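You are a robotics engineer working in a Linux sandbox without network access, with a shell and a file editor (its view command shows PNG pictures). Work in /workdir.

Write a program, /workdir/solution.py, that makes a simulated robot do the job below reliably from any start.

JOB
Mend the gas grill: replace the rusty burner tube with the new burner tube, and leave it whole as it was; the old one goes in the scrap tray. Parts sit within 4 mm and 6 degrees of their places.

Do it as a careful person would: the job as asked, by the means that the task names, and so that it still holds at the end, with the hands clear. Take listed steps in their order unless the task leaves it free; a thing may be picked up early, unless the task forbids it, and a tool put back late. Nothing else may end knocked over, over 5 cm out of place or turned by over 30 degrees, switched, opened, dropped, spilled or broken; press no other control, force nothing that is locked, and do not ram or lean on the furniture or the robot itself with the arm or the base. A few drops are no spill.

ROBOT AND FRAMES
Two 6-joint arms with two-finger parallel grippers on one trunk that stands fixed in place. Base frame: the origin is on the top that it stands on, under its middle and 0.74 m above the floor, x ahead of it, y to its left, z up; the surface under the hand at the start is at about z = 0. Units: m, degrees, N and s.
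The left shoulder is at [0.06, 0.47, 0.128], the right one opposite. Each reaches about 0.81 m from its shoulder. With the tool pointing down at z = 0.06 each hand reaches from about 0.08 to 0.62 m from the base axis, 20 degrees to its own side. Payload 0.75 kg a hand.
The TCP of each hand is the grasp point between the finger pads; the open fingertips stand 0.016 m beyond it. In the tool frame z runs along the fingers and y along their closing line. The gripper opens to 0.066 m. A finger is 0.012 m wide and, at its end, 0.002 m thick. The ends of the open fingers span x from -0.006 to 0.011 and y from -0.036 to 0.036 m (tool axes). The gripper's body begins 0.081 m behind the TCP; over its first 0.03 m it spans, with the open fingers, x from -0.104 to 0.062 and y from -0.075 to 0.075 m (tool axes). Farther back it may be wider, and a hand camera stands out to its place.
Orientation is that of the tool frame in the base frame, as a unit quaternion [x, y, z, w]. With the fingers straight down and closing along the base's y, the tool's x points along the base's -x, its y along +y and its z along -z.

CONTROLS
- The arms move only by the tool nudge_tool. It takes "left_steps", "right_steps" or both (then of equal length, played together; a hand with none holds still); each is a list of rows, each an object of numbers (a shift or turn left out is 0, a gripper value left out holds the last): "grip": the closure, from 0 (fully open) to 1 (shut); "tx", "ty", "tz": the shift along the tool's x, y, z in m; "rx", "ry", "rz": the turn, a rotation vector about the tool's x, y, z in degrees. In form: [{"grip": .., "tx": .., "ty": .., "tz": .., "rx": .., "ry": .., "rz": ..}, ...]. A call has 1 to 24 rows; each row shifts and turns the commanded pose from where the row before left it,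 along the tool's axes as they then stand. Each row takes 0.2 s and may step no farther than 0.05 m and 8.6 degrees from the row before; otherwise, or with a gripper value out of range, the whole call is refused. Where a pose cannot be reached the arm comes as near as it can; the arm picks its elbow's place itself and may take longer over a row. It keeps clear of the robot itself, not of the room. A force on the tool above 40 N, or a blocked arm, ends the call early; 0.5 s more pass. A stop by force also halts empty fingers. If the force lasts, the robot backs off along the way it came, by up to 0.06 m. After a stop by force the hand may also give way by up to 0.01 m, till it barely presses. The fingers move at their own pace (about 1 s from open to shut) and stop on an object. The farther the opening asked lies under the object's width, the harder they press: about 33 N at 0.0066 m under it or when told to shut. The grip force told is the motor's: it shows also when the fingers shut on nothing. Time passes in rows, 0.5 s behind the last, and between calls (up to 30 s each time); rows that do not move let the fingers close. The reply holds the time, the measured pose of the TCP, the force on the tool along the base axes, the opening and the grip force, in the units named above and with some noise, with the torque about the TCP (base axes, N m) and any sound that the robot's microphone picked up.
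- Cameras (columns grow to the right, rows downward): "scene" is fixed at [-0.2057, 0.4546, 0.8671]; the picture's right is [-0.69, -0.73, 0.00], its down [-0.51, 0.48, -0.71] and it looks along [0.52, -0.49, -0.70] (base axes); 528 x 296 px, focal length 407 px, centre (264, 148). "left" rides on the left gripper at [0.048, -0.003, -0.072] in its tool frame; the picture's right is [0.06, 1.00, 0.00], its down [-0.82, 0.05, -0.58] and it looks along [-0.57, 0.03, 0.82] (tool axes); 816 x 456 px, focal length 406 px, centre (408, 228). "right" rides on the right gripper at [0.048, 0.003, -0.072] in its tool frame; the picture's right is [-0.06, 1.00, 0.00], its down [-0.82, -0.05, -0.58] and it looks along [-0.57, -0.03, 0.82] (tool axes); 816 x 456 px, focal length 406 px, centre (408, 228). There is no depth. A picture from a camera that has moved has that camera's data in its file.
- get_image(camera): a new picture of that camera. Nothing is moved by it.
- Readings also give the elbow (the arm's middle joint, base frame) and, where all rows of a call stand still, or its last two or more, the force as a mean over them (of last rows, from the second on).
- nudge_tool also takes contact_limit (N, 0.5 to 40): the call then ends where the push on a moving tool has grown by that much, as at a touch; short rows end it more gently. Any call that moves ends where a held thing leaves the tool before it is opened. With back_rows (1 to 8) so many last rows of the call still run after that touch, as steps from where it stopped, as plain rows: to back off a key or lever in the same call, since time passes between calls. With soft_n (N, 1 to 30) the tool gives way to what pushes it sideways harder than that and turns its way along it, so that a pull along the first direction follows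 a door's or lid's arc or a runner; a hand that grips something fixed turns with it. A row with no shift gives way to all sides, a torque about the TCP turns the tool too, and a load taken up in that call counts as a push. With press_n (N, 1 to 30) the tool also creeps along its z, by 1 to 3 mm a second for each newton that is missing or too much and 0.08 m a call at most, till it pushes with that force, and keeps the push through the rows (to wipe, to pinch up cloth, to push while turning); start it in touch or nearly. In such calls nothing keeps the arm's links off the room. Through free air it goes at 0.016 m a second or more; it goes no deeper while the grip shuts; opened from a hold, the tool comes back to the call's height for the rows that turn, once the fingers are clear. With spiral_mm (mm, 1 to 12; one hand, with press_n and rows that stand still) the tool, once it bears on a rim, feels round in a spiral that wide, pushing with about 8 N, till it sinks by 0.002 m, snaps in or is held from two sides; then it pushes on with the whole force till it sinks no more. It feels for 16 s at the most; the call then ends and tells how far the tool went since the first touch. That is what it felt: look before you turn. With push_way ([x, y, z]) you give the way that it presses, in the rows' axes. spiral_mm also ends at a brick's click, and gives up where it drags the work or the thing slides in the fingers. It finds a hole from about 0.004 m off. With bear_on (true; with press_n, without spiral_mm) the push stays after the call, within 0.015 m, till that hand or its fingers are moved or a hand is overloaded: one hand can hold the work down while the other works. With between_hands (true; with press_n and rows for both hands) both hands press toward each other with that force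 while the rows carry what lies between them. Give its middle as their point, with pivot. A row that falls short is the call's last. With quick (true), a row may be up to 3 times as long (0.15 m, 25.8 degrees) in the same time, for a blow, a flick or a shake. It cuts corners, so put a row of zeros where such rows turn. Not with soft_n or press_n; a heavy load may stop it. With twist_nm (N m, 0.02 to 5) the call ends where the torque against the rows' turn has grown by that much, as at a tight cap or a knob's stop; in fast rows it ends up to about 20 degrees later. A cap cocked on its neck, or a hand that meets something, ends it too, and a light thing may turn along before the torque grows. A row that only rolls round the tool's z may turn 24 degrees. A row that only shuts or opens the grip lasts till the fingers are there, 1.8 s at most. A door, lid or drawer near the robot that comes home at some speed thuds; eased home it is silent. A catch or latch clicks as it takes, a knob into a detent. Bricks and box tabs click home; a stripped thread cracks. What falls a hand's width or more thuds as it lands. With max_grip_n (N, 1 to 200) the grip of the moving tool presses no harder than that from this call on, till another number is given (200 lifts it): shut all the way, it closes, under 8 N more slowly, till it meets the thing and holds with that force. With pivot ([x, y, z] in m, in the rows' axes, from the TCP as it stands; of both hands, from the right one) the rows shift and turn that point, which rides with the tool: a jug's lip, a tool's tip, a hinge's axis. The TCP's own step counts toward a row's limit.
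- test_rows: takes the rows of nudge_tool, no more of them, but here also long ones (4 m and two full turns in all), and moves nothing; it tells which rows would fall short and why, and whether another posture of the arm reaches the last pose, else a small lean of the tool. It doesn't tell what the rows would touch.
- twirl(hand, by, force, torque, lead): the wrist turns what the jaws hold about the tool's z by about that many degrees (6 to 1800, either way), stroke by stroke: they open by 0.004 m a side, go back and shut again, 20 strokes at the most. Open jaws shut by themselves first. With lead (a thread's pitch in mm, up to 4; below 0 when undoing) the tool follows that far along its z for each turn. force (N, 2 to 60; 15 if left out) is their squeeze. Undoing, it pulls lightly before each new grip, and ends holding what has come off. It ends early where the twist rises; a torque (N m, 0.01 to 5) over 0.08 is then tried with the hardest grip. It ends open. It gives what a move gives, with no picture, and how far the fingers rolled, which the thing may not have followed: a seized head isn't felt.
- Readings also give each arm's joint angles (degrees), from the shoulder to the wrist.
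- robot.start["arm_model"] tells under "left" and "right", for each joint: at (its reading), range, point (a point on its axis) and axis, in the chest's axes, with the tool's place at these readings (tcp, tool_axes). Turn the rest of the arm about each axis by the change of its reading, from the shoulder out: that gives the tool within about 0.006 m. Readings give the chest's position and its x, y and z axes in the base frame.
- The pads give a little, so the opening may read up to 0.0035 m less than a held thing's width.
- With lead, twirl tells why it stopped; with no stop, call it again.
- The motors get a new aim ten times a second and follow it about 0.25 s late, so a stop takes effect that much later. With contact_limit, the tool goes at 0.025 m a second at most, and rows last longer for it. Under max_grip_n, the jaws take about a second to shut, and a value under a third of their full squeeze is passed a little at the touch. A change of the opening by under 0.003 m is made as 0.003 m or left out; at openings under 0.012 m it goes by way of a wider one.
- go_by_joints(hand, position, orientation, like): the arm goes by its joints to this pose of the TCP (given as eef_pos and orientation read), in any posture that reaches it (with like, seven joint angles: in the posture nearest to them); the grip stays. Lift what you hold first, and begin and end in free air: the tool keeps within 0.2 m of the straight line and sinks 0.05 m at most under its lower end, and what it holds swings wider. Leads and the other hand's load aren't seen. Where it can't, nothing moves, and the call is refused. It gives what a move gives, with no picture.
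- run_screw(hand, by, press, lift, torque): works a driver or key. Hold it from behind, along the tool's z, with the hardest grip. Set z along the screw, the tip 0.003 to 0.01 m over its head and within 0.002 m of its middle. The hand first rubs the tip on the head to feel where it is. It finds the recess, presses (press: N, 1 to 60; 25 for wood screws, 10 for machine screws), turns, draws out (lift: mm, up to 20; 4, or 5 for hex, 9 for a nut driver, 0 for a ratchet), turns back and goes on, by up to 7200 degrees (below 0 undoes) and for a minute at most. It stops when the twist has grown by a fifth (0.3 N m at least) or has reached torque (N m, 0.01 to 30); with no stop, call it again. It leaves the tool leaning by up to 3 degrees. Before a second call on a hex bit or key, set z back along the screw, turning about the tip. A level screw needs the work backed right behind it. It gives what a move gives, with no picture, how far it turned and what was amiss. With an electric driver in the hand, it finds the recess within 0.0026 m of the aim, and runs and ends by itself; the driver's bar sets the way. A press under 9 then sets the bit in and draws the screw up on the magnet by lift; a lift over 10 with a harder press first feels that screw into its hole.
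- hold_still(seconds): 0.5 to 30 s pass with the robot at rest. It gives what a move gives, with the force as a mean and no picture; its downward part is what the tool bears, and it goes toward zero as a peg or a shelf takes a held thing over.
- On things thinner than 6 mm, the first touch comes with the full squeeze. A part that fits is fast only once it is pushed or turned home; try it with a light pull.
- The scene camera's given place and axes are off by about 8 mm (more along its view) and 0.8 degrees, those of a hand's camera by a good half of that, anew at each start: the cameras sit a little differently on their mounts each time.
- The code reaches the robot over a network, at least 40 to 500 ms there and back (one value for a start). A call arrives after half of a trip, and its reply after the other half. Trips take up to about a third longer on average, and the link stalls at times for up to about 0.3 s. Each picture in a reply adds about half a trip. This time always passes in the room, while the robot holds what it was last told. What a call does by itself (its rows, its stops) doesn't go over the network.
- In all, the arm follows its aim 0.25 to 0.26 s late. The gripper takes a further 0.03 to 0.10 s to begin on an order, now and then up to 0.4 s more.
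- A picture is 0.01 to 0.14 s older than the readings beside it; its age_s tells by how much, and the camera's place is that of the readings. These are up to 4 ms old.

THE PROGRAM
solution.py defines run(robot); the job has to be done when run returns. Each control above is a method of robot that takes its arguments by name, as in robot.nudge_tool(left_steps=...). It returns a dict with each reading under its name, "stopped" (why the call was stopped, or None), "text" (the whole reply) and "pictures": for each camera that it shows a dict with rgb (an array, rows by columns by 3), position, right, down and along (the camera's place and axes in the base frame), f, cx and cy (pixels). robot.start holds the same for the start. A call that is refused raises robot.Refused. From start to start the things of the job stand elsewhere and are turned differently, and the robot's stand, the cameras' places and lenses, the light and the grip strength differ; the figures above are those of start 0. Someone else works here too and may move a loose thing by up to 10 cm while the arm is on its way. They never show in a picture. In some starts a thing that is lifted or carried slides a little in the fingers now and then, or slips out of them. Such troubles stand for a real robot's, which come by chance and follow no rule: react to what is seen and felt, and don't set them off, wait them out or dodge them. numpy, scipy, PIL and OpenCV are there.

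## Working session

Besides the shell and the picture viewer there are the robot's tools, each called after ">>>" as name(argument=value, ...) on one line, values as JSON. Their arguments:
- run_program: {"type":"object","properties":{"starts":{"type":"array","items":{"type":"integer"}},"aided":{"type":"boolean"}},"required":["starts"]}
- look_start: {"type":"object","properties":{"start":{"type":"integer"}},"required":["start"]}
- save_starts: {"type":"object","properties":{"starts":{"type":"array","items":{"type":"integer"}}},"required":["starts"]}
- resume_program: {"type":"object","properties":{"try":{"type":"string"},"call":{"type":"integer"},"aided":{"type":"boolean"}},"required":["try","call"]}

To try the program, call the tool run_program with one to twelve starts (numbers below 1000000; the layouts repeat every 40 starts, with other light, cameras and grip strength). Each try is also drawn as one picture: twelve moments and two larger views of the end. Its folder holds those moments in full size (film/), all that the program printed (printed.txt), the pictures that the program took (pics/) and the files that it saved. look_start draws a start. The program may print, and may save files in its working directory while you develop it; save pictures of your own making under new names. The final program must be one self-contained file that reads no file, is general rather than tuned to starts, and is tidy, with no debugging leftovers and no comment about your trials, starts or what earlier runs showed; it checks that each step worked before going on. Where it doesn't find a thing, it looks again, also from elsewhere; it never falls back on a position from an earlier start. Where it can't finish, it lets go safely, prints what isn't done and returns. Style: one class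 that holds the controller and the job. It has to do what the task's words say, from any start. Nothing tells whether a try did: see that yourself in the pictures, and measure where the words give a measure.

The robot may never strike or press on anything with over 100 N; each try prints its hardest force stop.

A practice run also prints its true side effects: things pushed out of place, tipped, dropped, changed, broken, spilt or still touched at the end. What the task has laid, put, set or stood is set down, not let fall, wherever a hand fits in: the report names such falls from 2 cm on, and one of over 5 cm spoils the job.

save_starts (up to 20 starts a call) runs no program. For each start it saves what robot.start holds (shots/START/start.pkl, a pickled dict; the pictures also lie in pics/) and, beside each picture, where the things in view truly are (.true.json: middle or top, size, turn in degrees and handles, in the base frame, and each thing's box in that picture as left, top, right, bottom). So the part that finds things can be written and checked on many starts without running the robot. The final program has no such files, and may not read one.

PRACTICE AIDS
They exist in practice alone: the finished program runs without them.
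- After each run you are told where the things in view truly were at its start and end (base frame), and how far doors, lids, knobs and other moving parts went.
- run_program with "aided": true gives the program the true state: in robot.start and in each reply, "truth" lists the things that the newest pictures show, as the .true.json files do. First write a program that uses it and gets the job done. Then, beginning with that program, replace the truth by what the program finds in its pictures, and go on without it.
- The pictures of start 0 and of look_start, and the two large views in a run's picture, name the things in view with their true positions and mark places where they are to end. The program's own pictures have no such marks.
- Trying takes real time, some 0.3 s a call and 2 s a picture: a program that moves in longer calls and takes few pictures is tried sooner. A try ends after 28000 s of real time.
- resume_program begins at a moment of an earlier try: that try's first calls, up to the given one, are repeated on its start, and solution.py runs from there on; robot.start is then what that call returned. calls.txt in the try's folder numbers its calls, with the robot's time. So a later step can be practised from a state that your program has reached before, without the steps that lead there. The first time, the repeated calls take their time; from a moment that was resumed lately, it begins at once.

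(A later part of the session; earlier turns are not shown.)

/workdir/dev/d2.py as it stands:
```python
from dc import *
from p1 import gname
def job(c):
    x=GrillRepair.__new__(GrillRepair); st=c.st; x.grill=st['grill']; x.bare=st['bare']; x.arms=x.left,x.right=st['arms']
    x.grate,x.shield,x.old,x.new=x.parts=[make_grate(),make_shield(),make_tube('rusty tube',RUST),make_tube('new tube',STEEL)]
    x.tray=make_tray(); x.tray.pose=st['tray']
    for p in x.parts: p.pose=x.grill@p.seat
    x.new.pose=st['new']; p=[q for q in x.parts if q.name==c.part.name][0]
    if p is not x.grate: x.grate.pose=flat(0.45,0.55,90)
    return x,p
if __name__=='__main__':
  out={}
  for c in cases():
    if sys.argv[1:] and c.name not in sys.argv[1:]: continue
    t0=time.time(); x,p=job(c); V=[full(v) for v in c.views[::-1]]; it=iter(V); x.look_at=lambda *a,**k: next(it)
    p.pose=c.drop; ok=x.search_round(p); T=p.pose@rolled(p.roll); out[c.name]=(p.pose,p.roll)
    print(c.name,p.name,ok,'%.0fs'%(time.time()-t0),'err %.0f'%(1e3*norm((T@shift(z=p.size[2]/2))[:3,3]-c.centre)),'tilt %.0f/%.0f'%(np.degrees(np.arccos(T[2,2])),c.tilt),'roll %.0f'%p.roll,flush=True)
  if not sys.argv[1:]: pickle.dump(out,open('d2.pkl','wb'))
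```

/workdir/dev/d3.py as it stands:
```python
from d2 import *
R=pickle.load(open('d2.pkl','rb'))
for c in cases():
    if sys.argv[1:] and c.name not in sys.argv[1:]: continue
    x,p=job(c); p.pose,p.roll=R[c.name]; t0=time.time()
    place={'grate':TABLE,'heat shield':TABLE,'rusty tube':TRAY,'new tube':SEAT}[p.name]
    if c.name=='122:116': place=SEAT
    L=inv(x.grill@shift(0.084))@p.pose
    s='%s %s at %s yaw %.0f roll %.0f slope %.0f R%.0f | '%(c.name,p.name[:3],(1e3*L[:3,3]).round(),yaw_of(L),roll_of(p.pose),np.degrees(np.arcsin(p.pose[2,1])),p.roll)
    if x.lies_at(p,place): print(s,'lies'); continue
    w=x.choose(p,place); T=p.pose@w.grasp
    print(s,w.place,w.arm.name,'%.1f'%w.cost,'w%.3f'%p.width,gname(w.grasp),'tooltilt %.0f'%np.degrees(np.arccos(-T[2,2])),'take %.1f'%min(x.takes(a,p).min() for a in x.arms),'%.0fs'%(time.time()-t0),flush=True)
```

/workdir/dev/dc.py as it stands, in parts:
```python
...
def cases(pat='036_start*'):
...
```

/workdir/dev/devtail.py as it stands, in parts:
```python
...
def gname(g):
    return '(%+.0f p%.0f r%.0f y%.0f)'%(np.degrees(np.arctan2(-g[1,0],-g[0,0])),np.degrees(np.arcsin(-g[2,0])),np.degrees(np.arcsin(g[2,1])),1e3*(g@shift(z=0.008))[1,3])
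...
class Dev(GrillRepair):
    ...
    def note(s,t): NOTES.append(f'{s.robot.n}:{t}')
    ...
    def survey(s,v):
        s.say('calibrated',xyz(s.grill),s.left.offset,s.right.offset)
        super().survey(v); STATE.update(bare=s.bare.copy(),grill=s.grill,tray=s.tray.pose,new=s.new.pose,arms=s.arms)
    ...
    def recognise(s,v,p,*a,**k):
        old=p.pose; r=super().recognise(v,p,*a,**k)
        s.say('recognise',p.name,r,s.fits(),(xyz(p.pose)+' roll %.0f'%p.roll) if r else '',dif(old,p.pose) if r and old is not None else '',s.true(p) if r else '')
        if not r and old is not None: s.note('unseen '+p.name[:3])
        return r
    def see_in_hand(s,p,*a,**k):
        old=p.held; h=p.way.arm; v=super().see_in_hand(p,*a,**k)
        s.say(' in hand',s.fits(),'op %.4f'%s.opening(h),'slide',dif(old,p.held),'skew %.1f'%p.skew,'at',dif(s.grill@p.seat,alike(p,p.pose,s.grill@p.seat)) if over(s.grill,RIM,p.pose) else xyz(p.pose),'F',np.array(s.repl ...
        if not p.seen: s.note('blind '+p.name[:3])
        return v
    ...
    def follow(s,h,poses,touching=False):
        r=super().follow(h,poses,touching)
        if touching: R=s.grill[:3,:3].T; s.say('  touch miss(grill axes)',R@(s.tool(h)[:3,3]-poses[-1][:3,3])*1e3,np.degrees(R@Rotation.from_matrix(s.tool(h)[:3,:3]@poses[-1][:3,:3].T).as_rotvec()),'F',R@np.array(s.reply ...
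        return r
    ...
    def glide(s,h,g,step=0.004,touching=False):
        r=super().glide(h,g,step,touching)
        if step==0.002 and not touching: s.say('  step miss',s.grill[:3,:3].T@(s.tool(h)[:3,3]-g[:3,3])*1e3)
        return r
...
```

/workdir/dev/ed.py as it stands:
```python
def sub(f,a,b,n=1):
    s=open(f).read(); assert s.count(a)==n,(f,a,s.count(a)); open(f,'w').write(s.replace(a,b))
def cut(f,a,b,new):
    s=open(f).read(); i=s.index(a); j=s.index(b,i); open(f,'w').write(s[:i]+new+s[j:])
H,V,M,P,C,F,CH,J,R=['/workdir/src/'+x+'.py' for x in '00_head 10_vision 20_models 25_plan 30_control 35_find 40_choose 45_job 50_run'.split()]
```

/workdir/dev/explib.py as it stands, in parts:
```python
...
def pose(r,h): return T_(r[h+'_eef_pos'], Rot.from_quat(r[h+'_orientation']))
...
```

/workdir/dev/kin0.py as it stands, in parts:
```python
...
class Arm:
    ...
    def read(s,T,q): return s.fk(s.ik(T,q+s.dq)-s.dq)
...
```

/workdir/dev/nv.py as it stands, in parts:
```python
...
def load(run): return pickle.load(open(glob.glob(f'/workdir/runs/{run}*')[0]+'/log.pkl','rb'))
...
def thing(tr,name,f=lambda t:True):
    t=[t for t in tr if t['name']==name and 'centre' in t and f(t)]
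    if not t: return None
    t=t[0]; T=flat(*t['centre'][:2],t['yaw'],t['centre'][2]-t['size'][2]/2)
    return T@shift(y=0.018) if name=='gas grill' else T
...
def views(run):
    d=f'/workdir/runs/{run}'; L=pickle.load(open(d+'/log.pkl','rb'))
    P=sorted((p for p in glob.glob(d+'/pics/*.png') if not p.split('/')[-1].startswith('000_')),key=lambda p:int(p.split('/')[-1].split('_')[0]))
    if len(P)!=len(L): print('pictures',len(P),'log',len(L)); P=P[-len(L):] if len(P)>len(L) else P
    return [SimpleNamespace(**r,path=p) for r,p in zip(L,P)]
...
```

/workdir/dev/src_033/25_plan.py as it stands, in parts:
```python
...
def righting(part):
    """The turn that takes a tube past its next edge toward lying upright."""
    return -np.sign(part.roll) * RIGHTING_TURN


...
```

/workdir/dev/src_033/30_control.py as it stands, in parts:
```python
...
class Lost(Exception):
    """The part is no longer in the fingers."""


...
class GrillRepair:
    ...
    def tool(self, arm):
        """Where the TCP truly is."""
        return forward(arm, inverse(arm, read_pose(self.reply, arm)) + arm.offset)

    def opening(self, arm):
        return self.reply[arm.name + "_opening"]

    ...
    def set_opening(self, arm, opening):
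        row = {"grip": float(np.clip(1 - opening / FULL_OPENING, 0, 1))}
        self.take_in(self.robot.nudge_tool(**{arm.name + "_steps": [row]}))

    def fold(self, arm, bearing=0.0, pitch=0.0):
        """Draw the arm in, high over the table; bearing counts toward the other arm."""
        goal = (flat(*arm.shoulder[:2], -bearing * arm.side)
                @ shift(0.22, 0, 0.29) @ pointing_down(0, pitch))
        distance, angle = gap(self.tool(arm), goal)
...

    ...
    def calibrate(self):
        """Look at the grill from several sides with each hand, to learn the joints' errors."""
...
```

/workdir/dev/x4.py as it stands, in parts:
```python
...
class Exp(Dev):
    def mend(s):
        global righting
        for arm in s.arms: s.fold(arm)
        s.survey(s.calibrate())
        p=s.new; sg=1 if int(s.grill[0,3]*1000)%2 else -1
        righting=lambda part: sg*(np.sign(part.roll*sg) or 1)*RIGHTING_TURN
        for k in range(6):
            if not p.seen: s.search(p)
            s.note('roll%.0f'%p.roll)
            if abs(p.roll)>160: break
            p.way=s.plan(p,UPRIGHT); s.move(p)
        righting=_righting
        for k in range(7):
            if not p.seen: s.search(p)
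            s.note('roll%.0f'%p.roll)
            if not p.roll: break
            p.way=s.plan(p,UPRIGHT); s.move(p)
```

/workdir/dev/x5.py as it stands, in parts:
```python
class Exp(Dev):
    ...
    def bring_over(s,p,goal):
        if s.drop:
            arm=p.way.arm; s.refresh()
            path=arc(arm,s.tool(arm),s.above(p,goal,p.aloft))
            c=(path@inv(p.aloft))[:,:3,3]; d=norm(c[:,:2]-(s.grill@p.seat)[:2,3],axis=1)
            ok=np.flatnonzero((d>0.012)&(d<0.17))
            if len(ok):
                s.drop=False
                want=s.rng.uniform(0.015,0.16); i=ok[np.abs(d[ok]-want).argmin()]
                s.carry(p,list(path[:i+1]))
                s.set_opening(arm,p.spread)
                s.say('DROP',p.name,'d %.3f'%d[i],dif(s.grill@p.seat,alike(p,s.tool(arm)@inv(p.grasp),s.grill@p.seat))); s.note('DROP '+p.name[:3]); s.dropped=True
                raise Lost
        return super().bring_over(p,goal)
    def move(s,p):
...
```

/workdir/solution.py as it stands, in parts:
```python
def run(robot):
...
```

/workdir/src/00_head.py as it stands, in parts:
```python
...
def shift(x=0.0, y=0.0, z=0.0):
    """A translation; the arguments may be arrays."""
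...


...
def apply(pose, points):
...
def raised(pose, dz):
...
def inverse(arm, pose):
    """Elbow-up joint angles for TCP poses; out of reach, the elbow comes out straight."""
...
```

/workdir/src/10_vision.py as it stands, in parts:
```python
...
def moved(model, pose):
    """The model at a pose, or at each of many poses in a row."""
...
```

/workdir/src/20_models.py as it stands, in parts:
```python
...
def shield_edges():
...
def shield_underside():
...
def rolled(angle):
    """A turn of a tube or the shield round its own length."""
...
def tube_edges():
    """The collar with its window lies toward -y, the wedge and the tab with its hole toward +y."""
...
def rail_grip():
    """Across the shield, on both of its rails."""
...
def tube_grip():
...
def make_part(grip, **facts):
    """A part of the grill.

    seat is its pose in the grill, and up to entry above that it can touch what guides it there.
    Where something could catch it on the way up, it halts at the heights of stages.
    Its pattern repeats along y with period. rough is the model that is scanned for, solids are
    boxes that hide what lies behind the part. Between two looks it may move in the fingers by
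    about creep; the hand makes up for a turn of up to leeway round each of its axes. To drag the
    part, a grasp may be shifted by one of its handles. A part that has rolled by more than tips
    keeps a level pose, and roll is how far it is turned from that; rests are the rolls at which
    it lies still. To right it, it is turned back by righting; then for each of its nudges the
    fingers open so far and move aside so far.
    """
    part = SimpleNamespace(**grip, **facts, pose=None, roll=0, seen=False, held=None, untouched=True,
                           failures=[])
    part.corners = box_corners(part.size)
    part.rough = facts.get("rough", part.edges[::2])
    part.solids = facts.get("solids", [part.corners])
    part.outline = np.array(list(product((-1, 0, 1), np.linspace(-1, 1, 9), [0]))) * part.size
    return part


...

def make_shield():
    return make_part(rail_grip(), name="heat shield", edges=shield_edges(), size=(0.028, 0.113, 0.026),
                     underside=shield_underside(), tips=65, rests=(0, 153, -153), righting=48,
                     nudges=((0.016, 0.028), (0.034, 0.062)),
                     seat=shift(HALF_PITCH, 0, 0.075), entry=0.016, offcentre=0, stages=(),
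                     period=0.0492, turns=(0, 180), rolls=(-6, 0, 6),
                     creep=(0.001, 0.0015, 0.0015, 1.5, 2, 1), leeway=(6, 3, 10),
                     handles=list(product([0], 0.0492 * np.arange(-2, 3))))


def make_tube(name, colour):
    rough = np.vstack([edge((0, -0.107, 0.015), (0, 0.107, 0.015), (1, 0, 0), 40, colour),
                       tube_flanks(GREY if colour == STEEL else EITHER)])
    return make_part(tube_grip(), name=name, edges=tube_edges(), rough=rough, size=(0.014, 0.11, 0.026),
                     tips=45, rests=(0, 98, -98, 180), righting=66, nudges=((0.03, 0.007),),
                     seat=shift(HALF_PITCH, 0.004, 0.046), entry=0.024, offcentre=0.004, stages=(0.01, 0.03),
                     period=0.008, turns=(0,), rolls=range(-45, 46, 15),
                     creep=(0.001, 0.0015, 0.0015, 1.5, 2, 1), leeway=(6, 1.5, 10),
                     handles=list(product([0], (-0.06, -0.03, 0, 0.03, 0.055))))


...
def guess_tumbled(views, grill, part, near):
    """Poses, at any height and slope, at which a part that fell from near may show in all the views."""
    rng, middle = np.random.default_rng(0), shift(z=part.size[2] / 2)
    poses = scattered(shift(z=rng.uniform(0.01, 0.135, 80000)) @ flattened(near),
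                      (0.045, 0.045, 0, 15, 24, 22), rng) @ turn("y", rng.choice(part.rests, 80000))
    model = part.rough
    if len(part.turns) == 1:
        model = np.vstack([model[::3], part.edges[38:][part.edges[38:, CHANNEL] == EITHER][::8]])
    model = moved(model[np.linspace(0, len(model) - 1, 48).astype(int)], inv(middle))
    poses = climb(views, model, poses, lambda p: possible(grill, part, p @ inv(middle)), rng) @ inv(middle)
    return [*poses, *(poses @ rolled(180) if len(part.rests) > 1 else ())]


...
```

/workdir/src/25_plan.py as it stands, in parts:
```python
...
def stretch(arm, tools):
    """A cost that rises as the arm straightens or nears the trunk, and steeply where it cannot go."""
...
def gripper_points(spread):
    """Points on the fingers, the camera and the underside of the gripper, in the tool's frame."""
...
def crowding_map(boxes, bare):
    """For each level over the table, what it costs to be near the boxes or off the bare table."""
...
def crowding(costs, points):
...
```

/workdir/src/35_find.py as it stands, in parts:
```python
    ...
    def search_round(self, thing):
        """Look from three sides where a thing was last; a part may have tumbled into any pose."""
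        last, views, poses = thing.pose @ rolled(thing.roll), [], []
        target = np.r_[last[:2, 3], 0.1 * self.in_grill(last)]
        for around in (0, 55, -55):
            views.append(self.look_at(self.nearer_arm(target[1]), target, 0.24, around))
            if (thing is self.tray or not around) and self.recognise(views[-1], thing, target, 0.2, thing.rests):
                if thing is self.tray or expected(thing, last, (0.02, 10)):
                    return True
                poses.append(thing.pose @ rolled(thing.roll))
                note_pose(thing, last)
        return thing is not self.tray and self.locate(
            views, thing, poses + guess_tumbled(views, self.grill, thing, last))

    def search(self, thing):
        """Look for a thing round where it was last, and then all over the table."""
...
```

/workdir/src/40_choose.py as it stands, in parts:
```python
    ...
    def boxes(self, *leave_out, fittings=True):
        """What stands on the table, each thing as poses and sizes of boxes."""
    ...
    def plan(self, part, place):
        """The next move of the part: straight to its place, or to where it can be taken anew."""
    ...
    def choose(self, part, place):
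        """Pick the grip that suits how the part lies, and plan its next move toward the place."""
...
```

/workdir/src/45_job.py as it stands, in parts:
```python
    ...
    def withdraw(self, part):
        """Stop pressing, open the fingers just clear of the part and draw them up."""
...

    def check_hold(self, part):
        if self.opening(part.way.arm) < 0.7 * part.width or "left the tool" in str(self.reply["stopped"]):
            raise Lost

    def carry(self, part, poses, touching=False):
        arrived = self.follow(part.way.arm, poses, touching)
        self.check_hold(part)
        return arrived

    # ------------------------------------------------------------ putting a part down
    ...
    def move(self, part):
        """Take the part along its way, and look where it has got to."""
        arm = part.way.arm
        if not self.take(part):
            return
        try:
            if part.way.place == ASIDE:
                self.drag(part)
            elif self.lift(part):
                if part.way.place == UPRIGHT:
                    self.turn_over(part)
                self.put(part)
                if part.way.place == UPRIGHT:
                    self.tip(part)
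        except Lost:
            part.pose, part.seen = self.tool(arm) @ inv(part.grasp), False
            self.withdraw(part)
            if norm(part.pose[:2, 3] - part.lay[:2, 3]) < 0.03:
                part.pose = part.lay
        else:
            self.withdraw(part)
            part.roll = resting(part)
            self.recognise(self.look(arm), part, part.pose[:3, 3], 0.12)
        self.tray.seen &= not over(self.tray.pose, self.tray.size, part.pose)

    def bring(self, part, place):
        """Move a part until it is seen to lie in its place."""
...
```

View /workdir/dev/a.png

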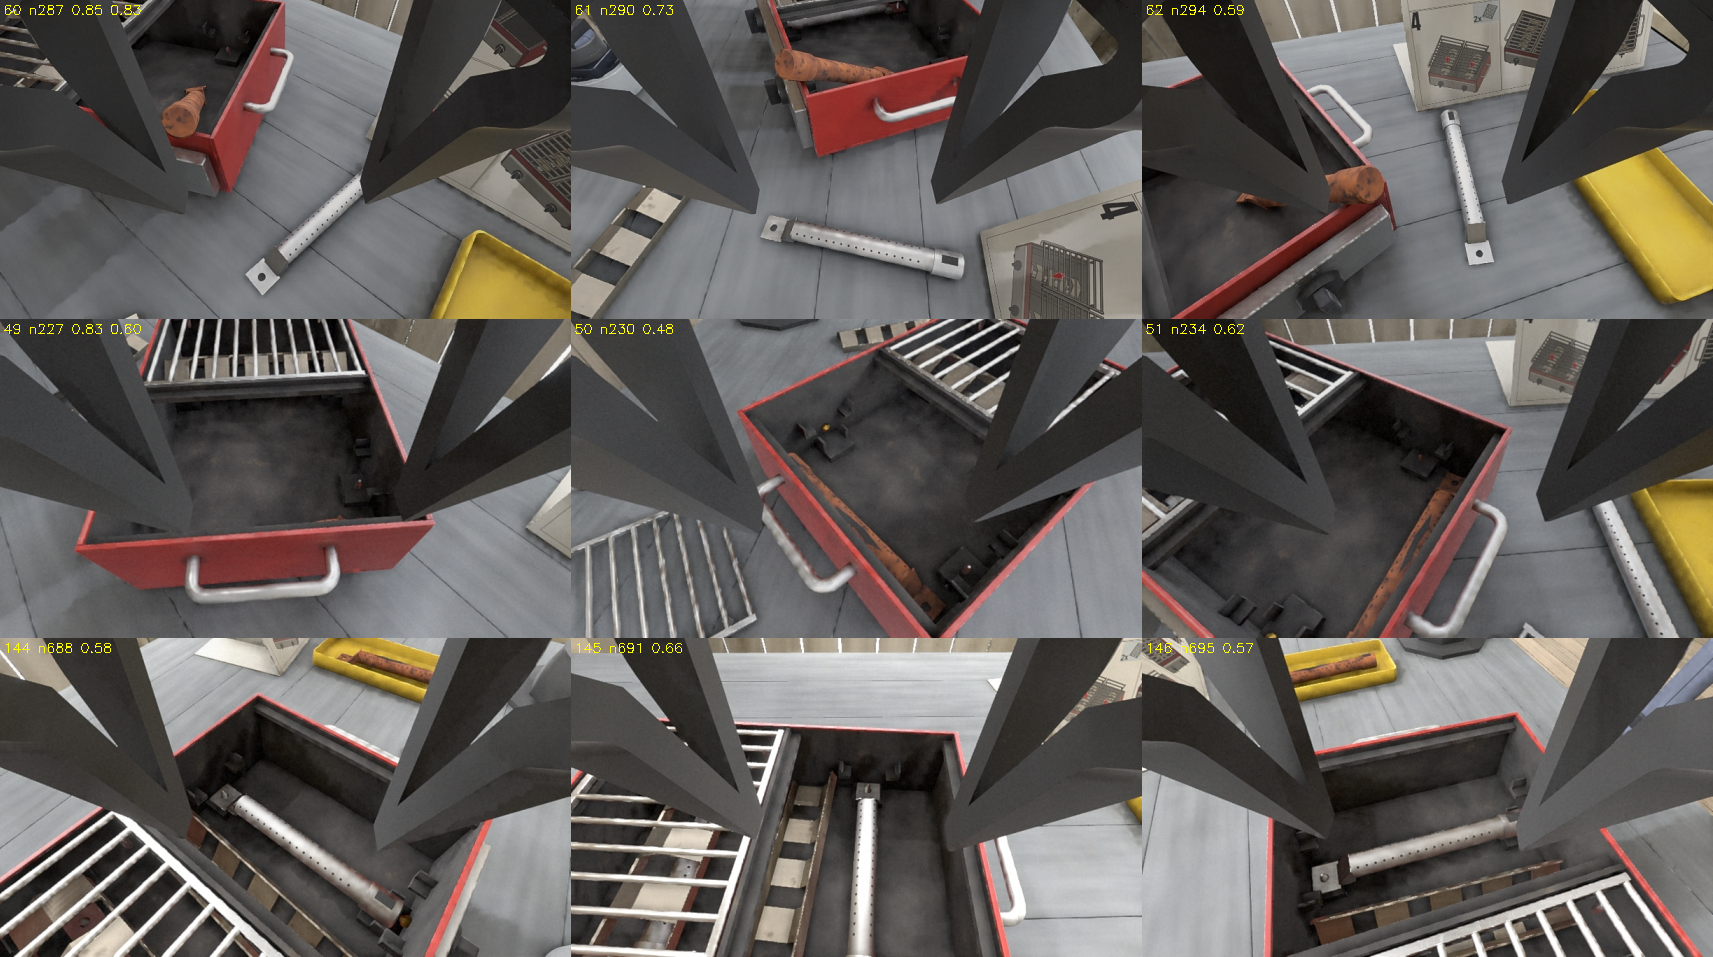

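```bash
cd /workdir; python - <<'E'
import glob,re
for f in sorted(glob.glob('runs/0[123]*/log.txt')):
    L=open(f).read().split('\n')
    for i,l in enumerate(L):
        if 'left the tool' in l and l.startswith('   !'):
            prev=[x for x in L[:i] if 'in hand' in x or ' grip ' in x][-2:]
            if len(prev)==2 and 'in hand' in prev[0] and 'in hand' in prev[1]:
                nx=[x for x in L[i+1:i+25] if re.search(r'(recognise|locate) .* True',x)][:1]
                print(f.split('/')[1],l.strip()[:42],'|',re.sub(r'.* at ','',prev[1]).split(' F ')[0],'|',re.sub(r' +',' ',nx[0])[:150] if nx else None)
E
```

```text
019_start45 ! 138 nudge_tool stopped in row 10 (left h | (0.242 0.007 0.136 yaw -135 tilt 2.0) | [143 v35] recognise heat shield True 0.99/129 (0.232 -0.011 0.000 yaw -135 tilt 0.1) [ 16.1 4.6 -87.7 -0.2 0.5 -0.2] TRUE err [11.7 2.2 0.5] yaw 1 til
019_start53 ! 374 nudge_tool stopped in row 6 (left ha | [-4.2  0.3 11.6  2.  -3.4 -0.8] | [382 v86] recognise grate True 0.88/82 (0.385 0.090 0.111 yaw -125 tilt 4.0) [-34.7 128.7 -38.7 -5.1 -0.2 11.8] TRUE err [ 52.2 -30.8 -4.4] yaw 0 tilt
019_start53 ! 377 nudge_tool stopped in row 10 (left h | [-3.  -4.5 33.4  1.5 -3.4 -1. ] | [382 v86] recognise grate True 0.88/82 (0.385 0.090 0.111 yaw -125 tilt 4.0) [-34.7 128.7 -38.7 -5.1 -0.2 11.8] TRUE err [ 52.2 -30.8 -4.4] yaw 0 tilt
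019_start53 ! 487 nudge_tool stopped in row 10 (left h | [-3.5 -1.7  5.4 -0.5 -2.7 -1.1] | None
019_start53 ! 490 nudge_tool stopped in row 14 (left h | [  1.7 -14.1  39.8  -2.6  -2.8  -0.1] | None
019_start72 ! 353 nudge_tool stopped in row 13 (left h | [-6.9  0.5 32.8 -0.3 11.5  0.3] | [371 v85] recognise grate True 0.72/157 (0.410 0.248 0.115 yaw -148 tilt 0.2) [ 16.4 25.4 -44.5 -0.7 1.6 7.9] TRUE err [ 5.3 0.3 -0. ] yaw -1 tilt 1
020_start84 ! 81 nudge_tool stopped in row 7 (left han | [-1.6  0.3 31.6 -0.   0.4  0.3] | [86 v22] recognise grate True 0.96/41 (0.429 0.402 -0.002 yaw -3 tilt 1.2) [ -8. 22.2 -148.4 0.8 1.5 21. ] TRUE err [-9.2 2.9 -1.6] yaw 1 tilt 0
021_start107 ! 83 nudge_tool stopped in row 21 (left ha | (0.434 0.574 0.138 yaw 90 tilt 2.3) | [88 v22] recognise grate True 0.85/136 (0.434 0.576 0.001 yaw 90 tilt 0.7) [ 1.7 1.5 -17.2 0.3 0.8 -0.1] TRUE err [-5.5 6.9 0.6] yaw 1 tilt 0
021_start107 ! 342 nudge_tool stopped in row 11 (left h | [-13.8  -1.9  23.7  -1.2  32.3   0.9] | [347 v80] recognise grate True 0.79/155 (0.385 0.219 0.117 yaw -124 tilt 1.1) [ 37.3 -10.8 -61. 0.6 -1.9 -17.1] TRUE err [-0.6 4.7 -1.2] yaw 1 tilt 1
021_start111 ! 454 nudge_tool stopped in row 15 (left h | [-230.2  -21.2   41.4   -0.9    1.6    0.5] | None
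026_start111 ! 388 nudge_tool stopped in row 4 (left ha | [ 7.9  3.9 36.5 -0.9  0.1 -1. ] | None
027_start129 ! 142 nudge_tool stopped in row 11 (right  | [ 0.7 -3.9 96.5 -0.6 -4.3 -0.2] | None
031_start129 ! 115 nudge_tool stopped in row 7 (right h | (0.372 -0.445 0.143 yaw -105 tilt 1.8) | [121 v29] recognise heat shield True 0.96/200 (0.375 -0.445 -0.000 yaw -105 tilt 0.4) roll 0 [ 0.8 -1.5 -124.3 -0.6 0.2 -0.1] TRUE err [ 2.5 -0.5 -0.5
031_start146 ! 86 nudge_tool stopped in row 11 (left ha | (0.433 0.555 0.140 yaw 90 tilt 1.9) | [92 v23] recognise grate True 0.88/424 (0.439 0.563 -0.000 yaw 93 tilt 0.9) roll 0 [ 3.5 -3.4 -79.5 -0.3 1. 2.7] TRUE err [14.4 -1.8 -0.5] yaw -0 tilt
032_start156 ! 85 nudge_tool stopped in row 8 (left han | (0.449 0.482 0.146 yaw 0 tilt 7.7) | [91 v22] recognise grate True 0.92/452 (0.442 0.480 0.001 yaw -3 tilt 0.3) roll 0 [ -7.8 -5.6 -113.8 -0.6 -0.1 -3. ] TRUE err [ 9.3 -3.5 1.4] yaw -0 t
032_start156 ! 301 nudge_tool stopped in row 14 (left h | [ 0.3 -2.4 41.6 -1.9  2.2  0.7] | [317 v69] recognise grate True 0.73/300 (0.320 0.075 0.122 yaw -121 tilt 4.2) roll 0 [ 43.6 -1.8 -40.4 -1.7 -3.5 -21. ] TRUE err [ 4. -1.6 1.5] yaw 0 
035_start183 ! 271 nudge_tool stopped in row 11 (right  | (0.410 -0.539 0.144 yaw -92 tilt 0.4) | [277 v61] recognise heat shield True 0.55/56 (0.165 0.068 0.014 yaw -168 tilt 0.2) roll 0 [-196.1 -130.2 -121.3 -1.4 0.7 -89.8] TRUE err [-127.9 -22.1
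036_start124 ! 142 nudge_tool stopped in row 13 (left h | (0.442 0.438 0.041 yaw -0 tilt 18.0) | [147 v33] recognise grate True 0.87/219 (0.428 0.434 -0.001 yaw 3 tilt 0.2) roll 0 [ -9.6 -7.2 -10. 0.3 0.4 2.6] TRUE err [-8.9 4. -1.4] yaw 0 tilt 0
037_start124 ! 281 nudge_tool stopped in row 8 (right h | [ 46.3 -30.   99.3  -0.2   0.1  -1.7] | [325 v71] recognise new tube True 0.97/79 (0.407 -0.234 0.000 yaw 81 tilt 0.5) roll 0 [ 3. 1.9 3.8 0.5 -0. 0.2] TRUE err [-1.9 4.7 0.4] yaw 1 tilt 0
037_start124 ! 800 nudge_tool stopped in row 10 (left h | [ 3.5 -0.2 43.9 -7.4 -1.4  0.3] | [812 v182] recognise grate True 0.82/293 (0.389 0.013 0.115 yaw -94 tilt 0.6) roll 0 [-92.1 -8.8 -46.4 4.4 3.1 -3.2] TRUE err [-4.3 3.1 -0.3] yaw 0 ti
037_start124 ! 843 nudge_tool stopped in row 14 (left h | (0.165 0.157 0.144 yaw -45 tilt 1.0) | [855 v192] locate grate True (0.172 0.141 0.062 yaw -30 tilt 56.2) roll 0 TRUE err [-5. 1.4 1.7] yaw 1 tilt 57
037_start126 ! 114 nudge_tool stopped in row 16 (left h | [-112.4    3.9   41.9   -0.5    0.2   15. ] | [120 v28] recognise grate True 0.92/467 (0.417 0.319 0.001 yaw -26 tilt 0.2) roll 0 [ -2.5 8.1 -155. 1.2 0.9 10. ] TRUE err [ 3.6 -0.4 0.6] yaw 1 tilt
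037_start131 ! 383 nudge_tool stopped in row 18 (right  | (0.255 -0.143 0.150 yaw 101 tilt 0.7) | [390 v80] recognise new tube True 0.77/197 (0.123 -0.129 0.000 yaw -85 tilt 0.2) roll 0 [ -95.3 -10.6 -145.7 0.3 0.1 5.5] TRUE err [-1.7 1.3 0.4] yaw 
037_start131 ! 682 nudge_tool stopped in row 12 (left h | (0.348 0.428 0.143 yaw -89 tilt 0.3) | None
```

```bash
cd /workdir; cat > /tmp/e.py <<'E'
exec(open('/workdir/dev/ed.py').read())
sub(M,'''    model = part.rough
    if len(part.turns) == 1:
        model = np.vstack([model[::3], part.edges[38:][part.edges[38:, CHANNEL] == EITHER][::8]])
    model = moved(model[np.linspace(0, len(model) - 1, 48).astype(int)], inv(middle))
''','''    model = moved(part.sketch[np.linspace(0, len(part.sketch) - 1, 54).astype(int)], inv(middle))
''')
sub(M,'''    part.solids = facts''','''    part.sketch = facts.get("sketch", part.rough)
    part.solids = facts''')
sub(M,'''    Its pattern repeats along y with period. rough is the model that is scanned for, solids are
    boxes that hide what lies behind the part. Between two looks it may move in the fingers by
    about creep; the hand makes up for a turn of up to leeway round each of its axes. To drag the
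    part, a grasp may be shifted by one of its handles. A part that has rolled by more than tips
    keeps a level pose, and roll is how far it is turned from that; rests are the rolls at which
    it lies still. To right it, it is turned back by righting; then for each of its nudges the
    fingers open so far and move aside so far.
''','''    Its pattern repeats along y with period. It is scanned for as rough where it lies level, and as
    sketch where it may have tumbled; solids are boxes that hide what lies behind it.

    Between two looks it may move in the fingers by about creep; the hand makes up for a turn of up
    to leeway round each of its axes. To drag it, a grasp may be shifted by one of its handles.

    A part that has rolled by more than tips keeps a level pose, and roll is how far it is turned
    from that; rests are the rolls at which it lies still. To right it, it is turned back by
    righting and set down; then for each of its nudges the fingers open so far and move so far aside.
''')
cut(M,'def make_shield','''                     seat=shift(HALF_PITCH, 0, 0.075)''','''def make_shield():
    edges, underside = shield_edges(), shield_underside()
    return make_part(rail_grip(), name="heat shield", edges=edges, underside=underside,
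                     sketch=np.vstack([edges, underside[underside[:, 2] == 0]]), size=(0.028, 0.113, 0.026),
                     tips=65, rests=(0, 153, -153), righting=48, nudges=((0.016, 0.028), (0.034, 0.062)),
''')
sub(M,'''    return make_part(tube_grip(), name=name, edges=tube_edges(), rough=rough, size=(0.014, 0.11, 0.026),
''','''    edges = tube_edges()
    return make_part(tube_grip(), name=name, edges=edges, rough=rough, size=(0.014, 0.11, 0.026),
                     sketch=np.vstack([rough[::3], edges[edges[:, CHANNEL] == EITHER][::8]]),
''')
sub(C,'''    """The part is no longer in the fingers."""''','''    """The part is no longer in the fingers; the argument is about where the TCP was as it fell."""''')
sub(J,'''    def check_hold(self, part):
        if self.opening(part.way.arm) < 0.7 * part.width or "left the tool" in str(self.reply["stopped"]):
            raise Lost

    def carry(self, part, poses, touching=False):
        arrived = self.follow(part.way.arm, poses, touching)
        self.check_hold(part)
        return arrived
''','''    def holds(self, part):
        return (self.opening(part.way.arm) > 0.7 * part.width
                and "left the tool" not in str(self.reply["stopped"]))

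    def check_hold(self, part):
        if not self.holds(part):
            raise Lost(self.tool(part.way.arm))

    def carry(self, part, poses, touching=False):
        """Follow poses with the held part; a loss is felt only a few steps after it."""
        arrived = self.follow(part.way.arm, poses, touching)
        if not self.holds(part):
            reached = norm((np.array(poses) - self.tool(part.way.arm))[:, :3, 3], axis=1).argmin()
            raise Lost(poses[max(reached - 3, 0)])
        return arrived
''')
sub(J,'''        except Lost:
            part.pose, part.seen = self.tool(arm) @ inv(part.grasp), False
            self.withdraw(part)
            if norm(part.pose[:2, 3] - part.lay[:2, 3]) < 0.03:
                part.pose = part.lay
''','''        except Lost as loss:
            part.pose, part.seen = self.tool(arm) @ inv(part.grasp), False
            self.withdraw(part)
            fall = loss.args[0] @ inv(part.grasp)
            part.pose = fall if norm(fall[:2, 3] - part.lay[:2, 3]) > 0.03 else part.lay
''')
sub(F,'''            if (thing is self.tray or not around) and self.recognise(views[-1], thing, target, 0.2, thing.rests):
                if thing is self.tray''','''            if around and thing is not self.tray:
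                continue
            if self.recognise(views[-1], thing, target, 0.2, thing.rests):
                if thing is self.tray''')
sub('/workdir/dev/x5.py','raise Lost','raise Lost(s.tool(arm))')
E
python /tmp/e.py; awk 'length>110{print FILENAME": "FNR": "length}' src/*.py; cd dev; cp d2.txt d2old.txt; (timeout 3000 python d2.py > d2.txt 2>&1 &); cat > x6.py <<'E'

class Exp(Dev):
    """Practice only: lays parts over on the table, to exercise the righting."""
    upset=0
    def put(s,p):
        if not s.upset: return super().put(p)
        arm,goal=p.way.arm,p.way.goal; s.bring_over(p,goal)
        if p is s.shield: opts=[raised(goal,0.055)@rolled(a)@p.grasp for a in (72,-72)]
        else: opts=[raised(goal,0.012)@rolled(a)@p.grasp for a in (45,-45)]
        costs=crowding_map(s.boxes(p),s.bare)
        def cost(T):
            q=inverse(arm,T); return np.maximum(JOINT_LOW+8-q,q-JOINT_HIGH+8).clip(0).sum()+stretch(arm,T)+crowding(costs,apply(T,np.vstack([gripper_points(0.06),[(0,0,-0.2)]])))
        T=min(opts,key=cost); s.say('UPSET cost',cost(T)); s.upset=0
        s.glide(arm,raised(T,0.08)); s.glide(arm,T); s.set_opening(arm,FULL_OPENING); s.glide(arm,T@shift(z=-0.05)); s.glide(arm,raised(s.tool(arm),0.1))
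        s.note('UPSET'); raise Lost(T)
    def tip(s,p):
        s.see_in_hand(p); super().tip(p)
    def mend(s):
        for arm in s.arms: s.fold(arm)
        s.survey(s.calibrate())
        s.bring(s.grate,TABLE); s.bring(s.shield,TABLE); p=s.shield
        for k in range(3):
            s.upset=1; vars(p).update(rail_grip()); p.way=s.plan(p,TABLE); s.move(p); s.upset=0
            for j in range(6):
                if not p.seen: s.search(p)
                s.note('roll%.0f'%p.roll)
                if not p.roll: break
                p.way=s.choose(p,SEAT); s.move(p)
            if p.roll: break
        p=s.new; sg=1 if int(s.grill[0,3]*1000)%2 else -1
        global way_back
        keep=way_back
        for k in range(2):
            way_back=lambda part: sg
            for j in range(3):
                if not p.seen: s.search(p)
                if p.roll: break
                p.way=s.plan(p,UPRIGHT); s.move(p)
            way_back=keep; sg=-sg
            for j in range(4):
                if not p.seen: s.search(p)
                s.note('troll%.0f'%p.roll)
                if not p.roll: break
                p.way=s.plan(p,UPRIGHT); s.move(p)
E
python d3.py 122:38 >/dev/null; cat > d4.py <<'E'
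from d2 import *
R=pickle.load(open('d2.pkl','rb'))
for c in cases():
    if c.name not in ('122:38','134:39','140:39'): continue
    x,p=job(c); p.pose,p.roll=R[c.name]; t0=time.time()
    for k in range(3):
        w=x.choose(p,SEAT); T=p.pose@w.grasp; G=w.goal@rolled(way_back(p)*p.righting)@w.grasp
        print(c.name,w.place,w.arm.name,'%.1f'%w.cost,gname(w.grasp),'tilt %.0f %.0f'%(np.degrees(np.arccos(-T[2,2])),np.degrees(np.arccos(-G[2,2]))),w.goal[:3,3],'%.0fs'%(time.time()-t0),flush=True)
        p.pose=w.goal
        if w.place==UPRIGHT: break
E
python d4.py
```

```text
122:38 table left 70.3 (-88 p8 r-12 y0) tilt 15 37 [ 0.14 -0.07  0.  ] 1s
122:38 upright right 2.3 (+87 p16 r12 y-0) tilt 20 39 [ 0.36 -0.47  0.  ] 3s
134:39 aside right 7.8 (-86 p15 r-16 y99) tilt 22 36 [0.23 0.07 0.  ] 1s
134:39 upright right 6.1 (-86 p15 r-16 y0) tilt 22 36 [ 0.43 -0.1   0.  ] 2s
140:39 aside right 34.0 (-92 p8 r15 y-98) tilt 17 34 [ 0.21 -0.3   0.  ] 1s
140:39 upright right 5.3 (+88 p-8 r-15 y0) tilt 17 34 [ 0.3  -0.37  0.  ] 2s
```

```bash
cd /workdir; cat src/*.py dev/devtail.py dev/x6.py > solution.py; python -c "import solution"; sleep 560; cat dev/d2.txt
```

```text
122:23 grate True 22s err 3 tilt 4/5 roll 0
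122:38 heat shield True 27s err 3 tilt 155/153 roll 155
122:47 rusty tube True 40s err 2 tilt 1/0 roll 0
122:87 new tube True 38s err 2 tilt 1/0 roll 0
122:116 grate True 18s err 3 tilt 1/1 roll 0
124:23 grate True 17s err 6 tilt 1/1 roll 0
124:40 heat shield True 23s err 4 tilt 24/24 roll 0
126:23 grate True 18s err 3 tilt 0/0 roll 0
126:38 heat shield True 20s err 3 tilt 37/38 roll 0
128:23 grate True 23s err 3 tilt 47/46 roll 0
131:23 grate True 20s err 1 tilt 1/1 roll 0
131:38 heat shield True 25s err 2 tilt 25/25 roll 0
134:24 grate True 19s err 4 tilt 3/3 roll 0
134:39 heat shield True 23s err 4 tilt 154/153 roll 154
134:48 rusty tube True 45s err 8 tilt 153/153 roll 181
136:23 grate True 20s err 2 tilt 10/10 roll 0
136:39 heat shield True 24s err 3 tilt 18/17 roll 0
139:23 grate True 20s err 3 tilt 1/1 roll 0
139:38 heat shield True 24s err 2 tilt 24/24 roll 0
140:24 grate True 17s err 3 tilt 0/0 roll 0
140:39 heat shield True 26s err 4 tilt 161/160 roll 199
140:53 rusty tube False 51s err 70 tilt 0/51 roll 0
```

>>> run_program(starts=[123,126,131,136], aided=true)

```text
start 123: the program ran to its end; ended at 1054 s after 412 calls; force stops 0; side effects: none; picture: runs/039_start123/film.png
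truly, at the start (base frame, m): gas grill middle [0.227, 0.067, 0.064], turned -89.0 degrees; burner tube middle [0.248, 0.151, 0.058], turned -89.0 degrees; heat shield middle [0.244, 0.151, 0.088], turned -89.0 degrees; grill grate middle [0.244, 0.151, 0.116], turned -89.0 degrees; burner tube middle [0.505, -0.117, 0.013], turned 39.0 degrees; heat shield middle [0.247, -0.017, 0.088], turned -89.0 degrees; grill grate middle [0.247, -0.017, 0.116], turned -89.0 degrees; rusty burner tube middle [0.251, -0.017, 0.058], turned -89.0 degrees; scrap tray top [0.351, -0.357, 0.004], turned 99.0 degrees; scrap tray middle [0.351, -0.357, 0.014], turned 99.0 degrees
truly, at the end (base frame, m): gas grill middle [0.227, 0.067, 0.064], turned -89.0 degrees; burner tube middle [0.248, 0.151, 0.058], turned -89.0 degrees; heat shield middle [0.244, 0.151, 0.088], turned -89.0 degrees; grill grate middle [0.244, 0.151, 0.116], turned -89.0 degrees; burner tube middle [0.4, -0.165, 0.013], turned -45.0 degrees; heat shield middle [0.409, -0.548, 0.013], turned 30.0 degrees; grill grate middle [0.467, 0.575, 0.009], turned -89.0 degrees; rusty burner tube middle [0.251, -0.017, 0.058], turned -89.0 degrees; scrap tray top [0.351, -0.357, 0.004], turned 99.0 degrees; scrap tray middle [0.351, -0.357, 0.014], turned 99.0 degrees; leaflet middle [0.624, -0.461, 0.133], turned -91.0 degrees
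DONE calls 412 views 95 t 1053.5 real 1494 cpu 259 | !145:right hand out of reach,, !146:right hand out of reach,, !148:right hand out of reach,, !149:right hand out of reach,, 149:UPSET, !152:right hand out of reach,, 163:loc hea, 163:roll0, 187:UPSET, !190:right hand out of reach,, !192:right hand out of reach,, !195:right hand out of reach,, 199:loc hea, 199:roll0, !219:right hand out of reach,, !220:right hand out of reach,, !221:heard: thud, !222:right hand out of reach,, 224:UPSET, 238:loc hea, 238:roll0, 255:turn new, 271:unseen new, 274:troll98, 292:turn new, 307:unseen new, 310:troll0

start 126: the program ran to its end; ended at 1065 s after 427 calls; force stops 0; side effects: none; picture: runs/039_start126/film.png
truly, at the start (base frame, m): gas grill middle [0.274, 0.021, 0.064], turned -115.0 degrees; burner tube middle [0.329, 0.088, 0.058], turned -115.0 degrees; heat shield middle [0.325, 0.09, 0.088], turned -115.0 degrees; grill grate middle [0.325, 0.09, 0.116], turned -115.0 degrees; burner tube middle [0.41, -0.292, 0.013], turned 88.0 degrees; heat shield middle [0.255, -0.063, 0.088], turned -115.0 degrees; grill grate middle [0.255, -0.063, 0.116], turned -115.0 degrees; rusty burner tube middle [0.259, -0.064, 0.058], turned -115.0 degrees; scrap tray top [0.35, -0.385, 0.004], turned -90.0 degrees; scrap tray middle [0.35, -0.385, 0.014], turned -90.0 degrees
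truly, at the end (base frame, m): gas grill middle [0.274, 0.021, 0.064], turned -115.0 degrees; burner tube middle [0.329, 0.088, 0.058], turned -115.0 degrees; heat shield middle [0.325, 0.09, 0.088], turned -115.0 degrees; grill grate middle [0.325, 0.09, 0.116], turned -115.0 degrees; burner tube middle [0.425, -0.193, 0.013], turned -29.0 degrees; heat shield middle [0.437, -0.622, 0.013], turned 93.0 degrees; grill grate middle [0.451, 0.442, 0.009], turned 0.0 degrees; rusty burner tube middle [0.259, -0.064, 0.058], turned -115.0 degrees; scrap tray top [0.35, -0.385, 0.004], turned -90.0 degrees; scrap tray middle [0.35, -0.385, 0.014], turned -90.0 degrees
DONE calls 427 views 97 t 1065.2 real 1545 cpu 329 | 152:UPSET, 165:loc hea, 165:roll0, 189:UPSET, 202:loc hea, 202:roll0, 228:UPSET, 241:loc hea, 241:roll0, !262:stopped in row 7 (right , 275:loc new, 275:troll98, 303:troll97, 319:turn new, 335:unseen new, 338:troll0, !379:stopped in row 8 (right , 392:loc new, 392:troll-98, 408:turn new, 424:troll0

start 131: the program ran to its end; ended at 1089 s after 445 calls; force stops 0; side effects: none; picture: runs/039_start131/film.png
truly, at the start (base frame, m): gas grill middle [0.282, 0.123, 0.064], turned -95.0 degrees; burner tube middle [0.311, 0.205, 0.058], turned -95.0 degrees; heat shield middle [0.307, 0.206, 0.088], turned -95.0 degrees; grill grate middle [0.307, 0.206, 0.116], turned -95.0 degrees; burner tube middle [0.219, -0.202, 0.013], turned 92.0 degrees; heat shield middle [0.294, 0.038, 0.088], turned -95.0 degrees; grill grate middle [0.294, 0.038, 0.116], turned -95.0 degrees; rusty burner tube middle [0.298, 0.038, 0.058], turned -95.0 degrees; scrap tray top [0.35, -0.385, 0.004], turned -90.0 degrees; scrap tray middle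 [0.35, -0.385, 0.014], turned -90.0 degrees
truly, at the end (base frame, m): gas grill middle [0.282, 0.123, 0.064], turned -95.0 degrees; burner tube middle [0.311, 0.205, 0.058], turned -95.0 degrees; heat shield middle [0.307, 0.206, 0.088], turned -95.0 degrees; grill grate middle [0.307, 0.206, 0.116], turned -95.0 degrees; burner tube middle [0.302, -0.254, 0.013], turned -89.0 degrees; heat shield middle [0.395, -0.493, 0.013], turned -95.0 degrees; grill grate middle [0.46, 0.581, 0.009], turned 90.0 degrees; rusty burner tube middle [0.298, 0.038, 0.058], turned -95.0 degrees; scrap tray top [0.35, -0.385, 0.004], turned -90.0 degrees; scrap tray middle [0.35, -0.385, 0.014], turned -90.0 degrees; leaflet middle [0.645, -0.449, 0.133], turned -80.0 degrees
DONE calls 445 views 103 t 1089.4 real 1586 cpu 276 | 135:moved hea, 138:roll0, 161:UPSET, 174:loc hea, 174:roll0, 198:UPSET, 204:roll0, 222:turn new, 239:unseen new, 242:troll-98, 260:turn new, 276:unseen new, 279:troll0, 327:turn new, 342:unseen new, 345:troll99, !358:stopped in row 14 (right, 371:loc new, 371:troll180, 389:turn new, 406:unseen new, 409:troll100, 425:turn new, 440:unseen new, 443:troll0

start 136: the program ran to its end; ended at 940 s after 384 calls; force stops 2, the hardest at 49 N; side effects: gg burner r is still touched; picture: runs/039_start136/film.png
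truly, at the start (base frame, m): gas grill middle [0.33, 0.105, 0.064], turned -131.0 degrees; burner tube middle [0.402, 0.154, 0.058], turned -131.0 degrees; heat shield middle [0.399, 0.156, 0.088], turned -131.0 degrees; grill grate middle [0.399, 0.156, 0.116], turned -131.0 degrees; burner tube middle [0.369, -0.214, 0.013], turned 72.0 degrees; heat shield middle [0.289, 0.029, 0.088], turned -131.0 degrees; grill grate middle [0.289, 0.029, 0.116], turned -131.0 degrees; rusty burner tube middle [0.292, 0.027, 0.058], turned -131.0 degrees; scrap tray top [0.35, -0.385, 0.004], turned -90.0 degrees; scrap tray middle [0.35, -0.385, 0.014], turned -90.0 degrees
truly, at the end (base frame, m): gas grill middle [0.33, 0.105, 0.064], turned -131.0 degrees; burner tube middle [0.402, 0.154, 0.058], turned -131.0 degrees; heat shield middle [0.399, 0.156, 0.088], turned -131.0 degrees; grill grate middle [0.399, 0.156, 0.116], turned -131.0 degrees; burner tube middle [0.245, -0.462, 0.034], turned -124.0 degrees; heat shield middle [0.047, 0.258, 0.013], turned 129.0 degrees; grill grate middle [0.443, 0.466, 0.009], turned -1.0 degrees; rusty burner tube middle [0.292, 0.027, 0.058], turned -131.0 degrees; scrap tray top [0.351, -0.385, 0.004], turned -90.0 degrees; scrap tray middle [0.351, -0.385, 0.014], turned -90.0 degrees; leaflet middle [0.634, -0.436, 0.133], turned -96.0 degrees
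FAIL Stuck('the new tube cannot be set down') calls 384 views 81 t 939.9 real 1365 cpu 253 | !143:stopped in row 14 (left , !144:hardest press of base, t, !145:stopped in row 5 (left h, !146:hardest press of base, t, !147:left hand out of reach, , 147:UPSET, !148:hardest press of base, t, !149:hardest press of base, t, !150:left hand out of reach, , !151:hardest press of base, t, !152:hardest press of base, t, !153:hardest press of base, t, !155:hardest press of base, t, !156:hardest press of base, t, !158:hardest press of base, t, !159:hardest press of base, t, !160:hardest press of base, t,
```

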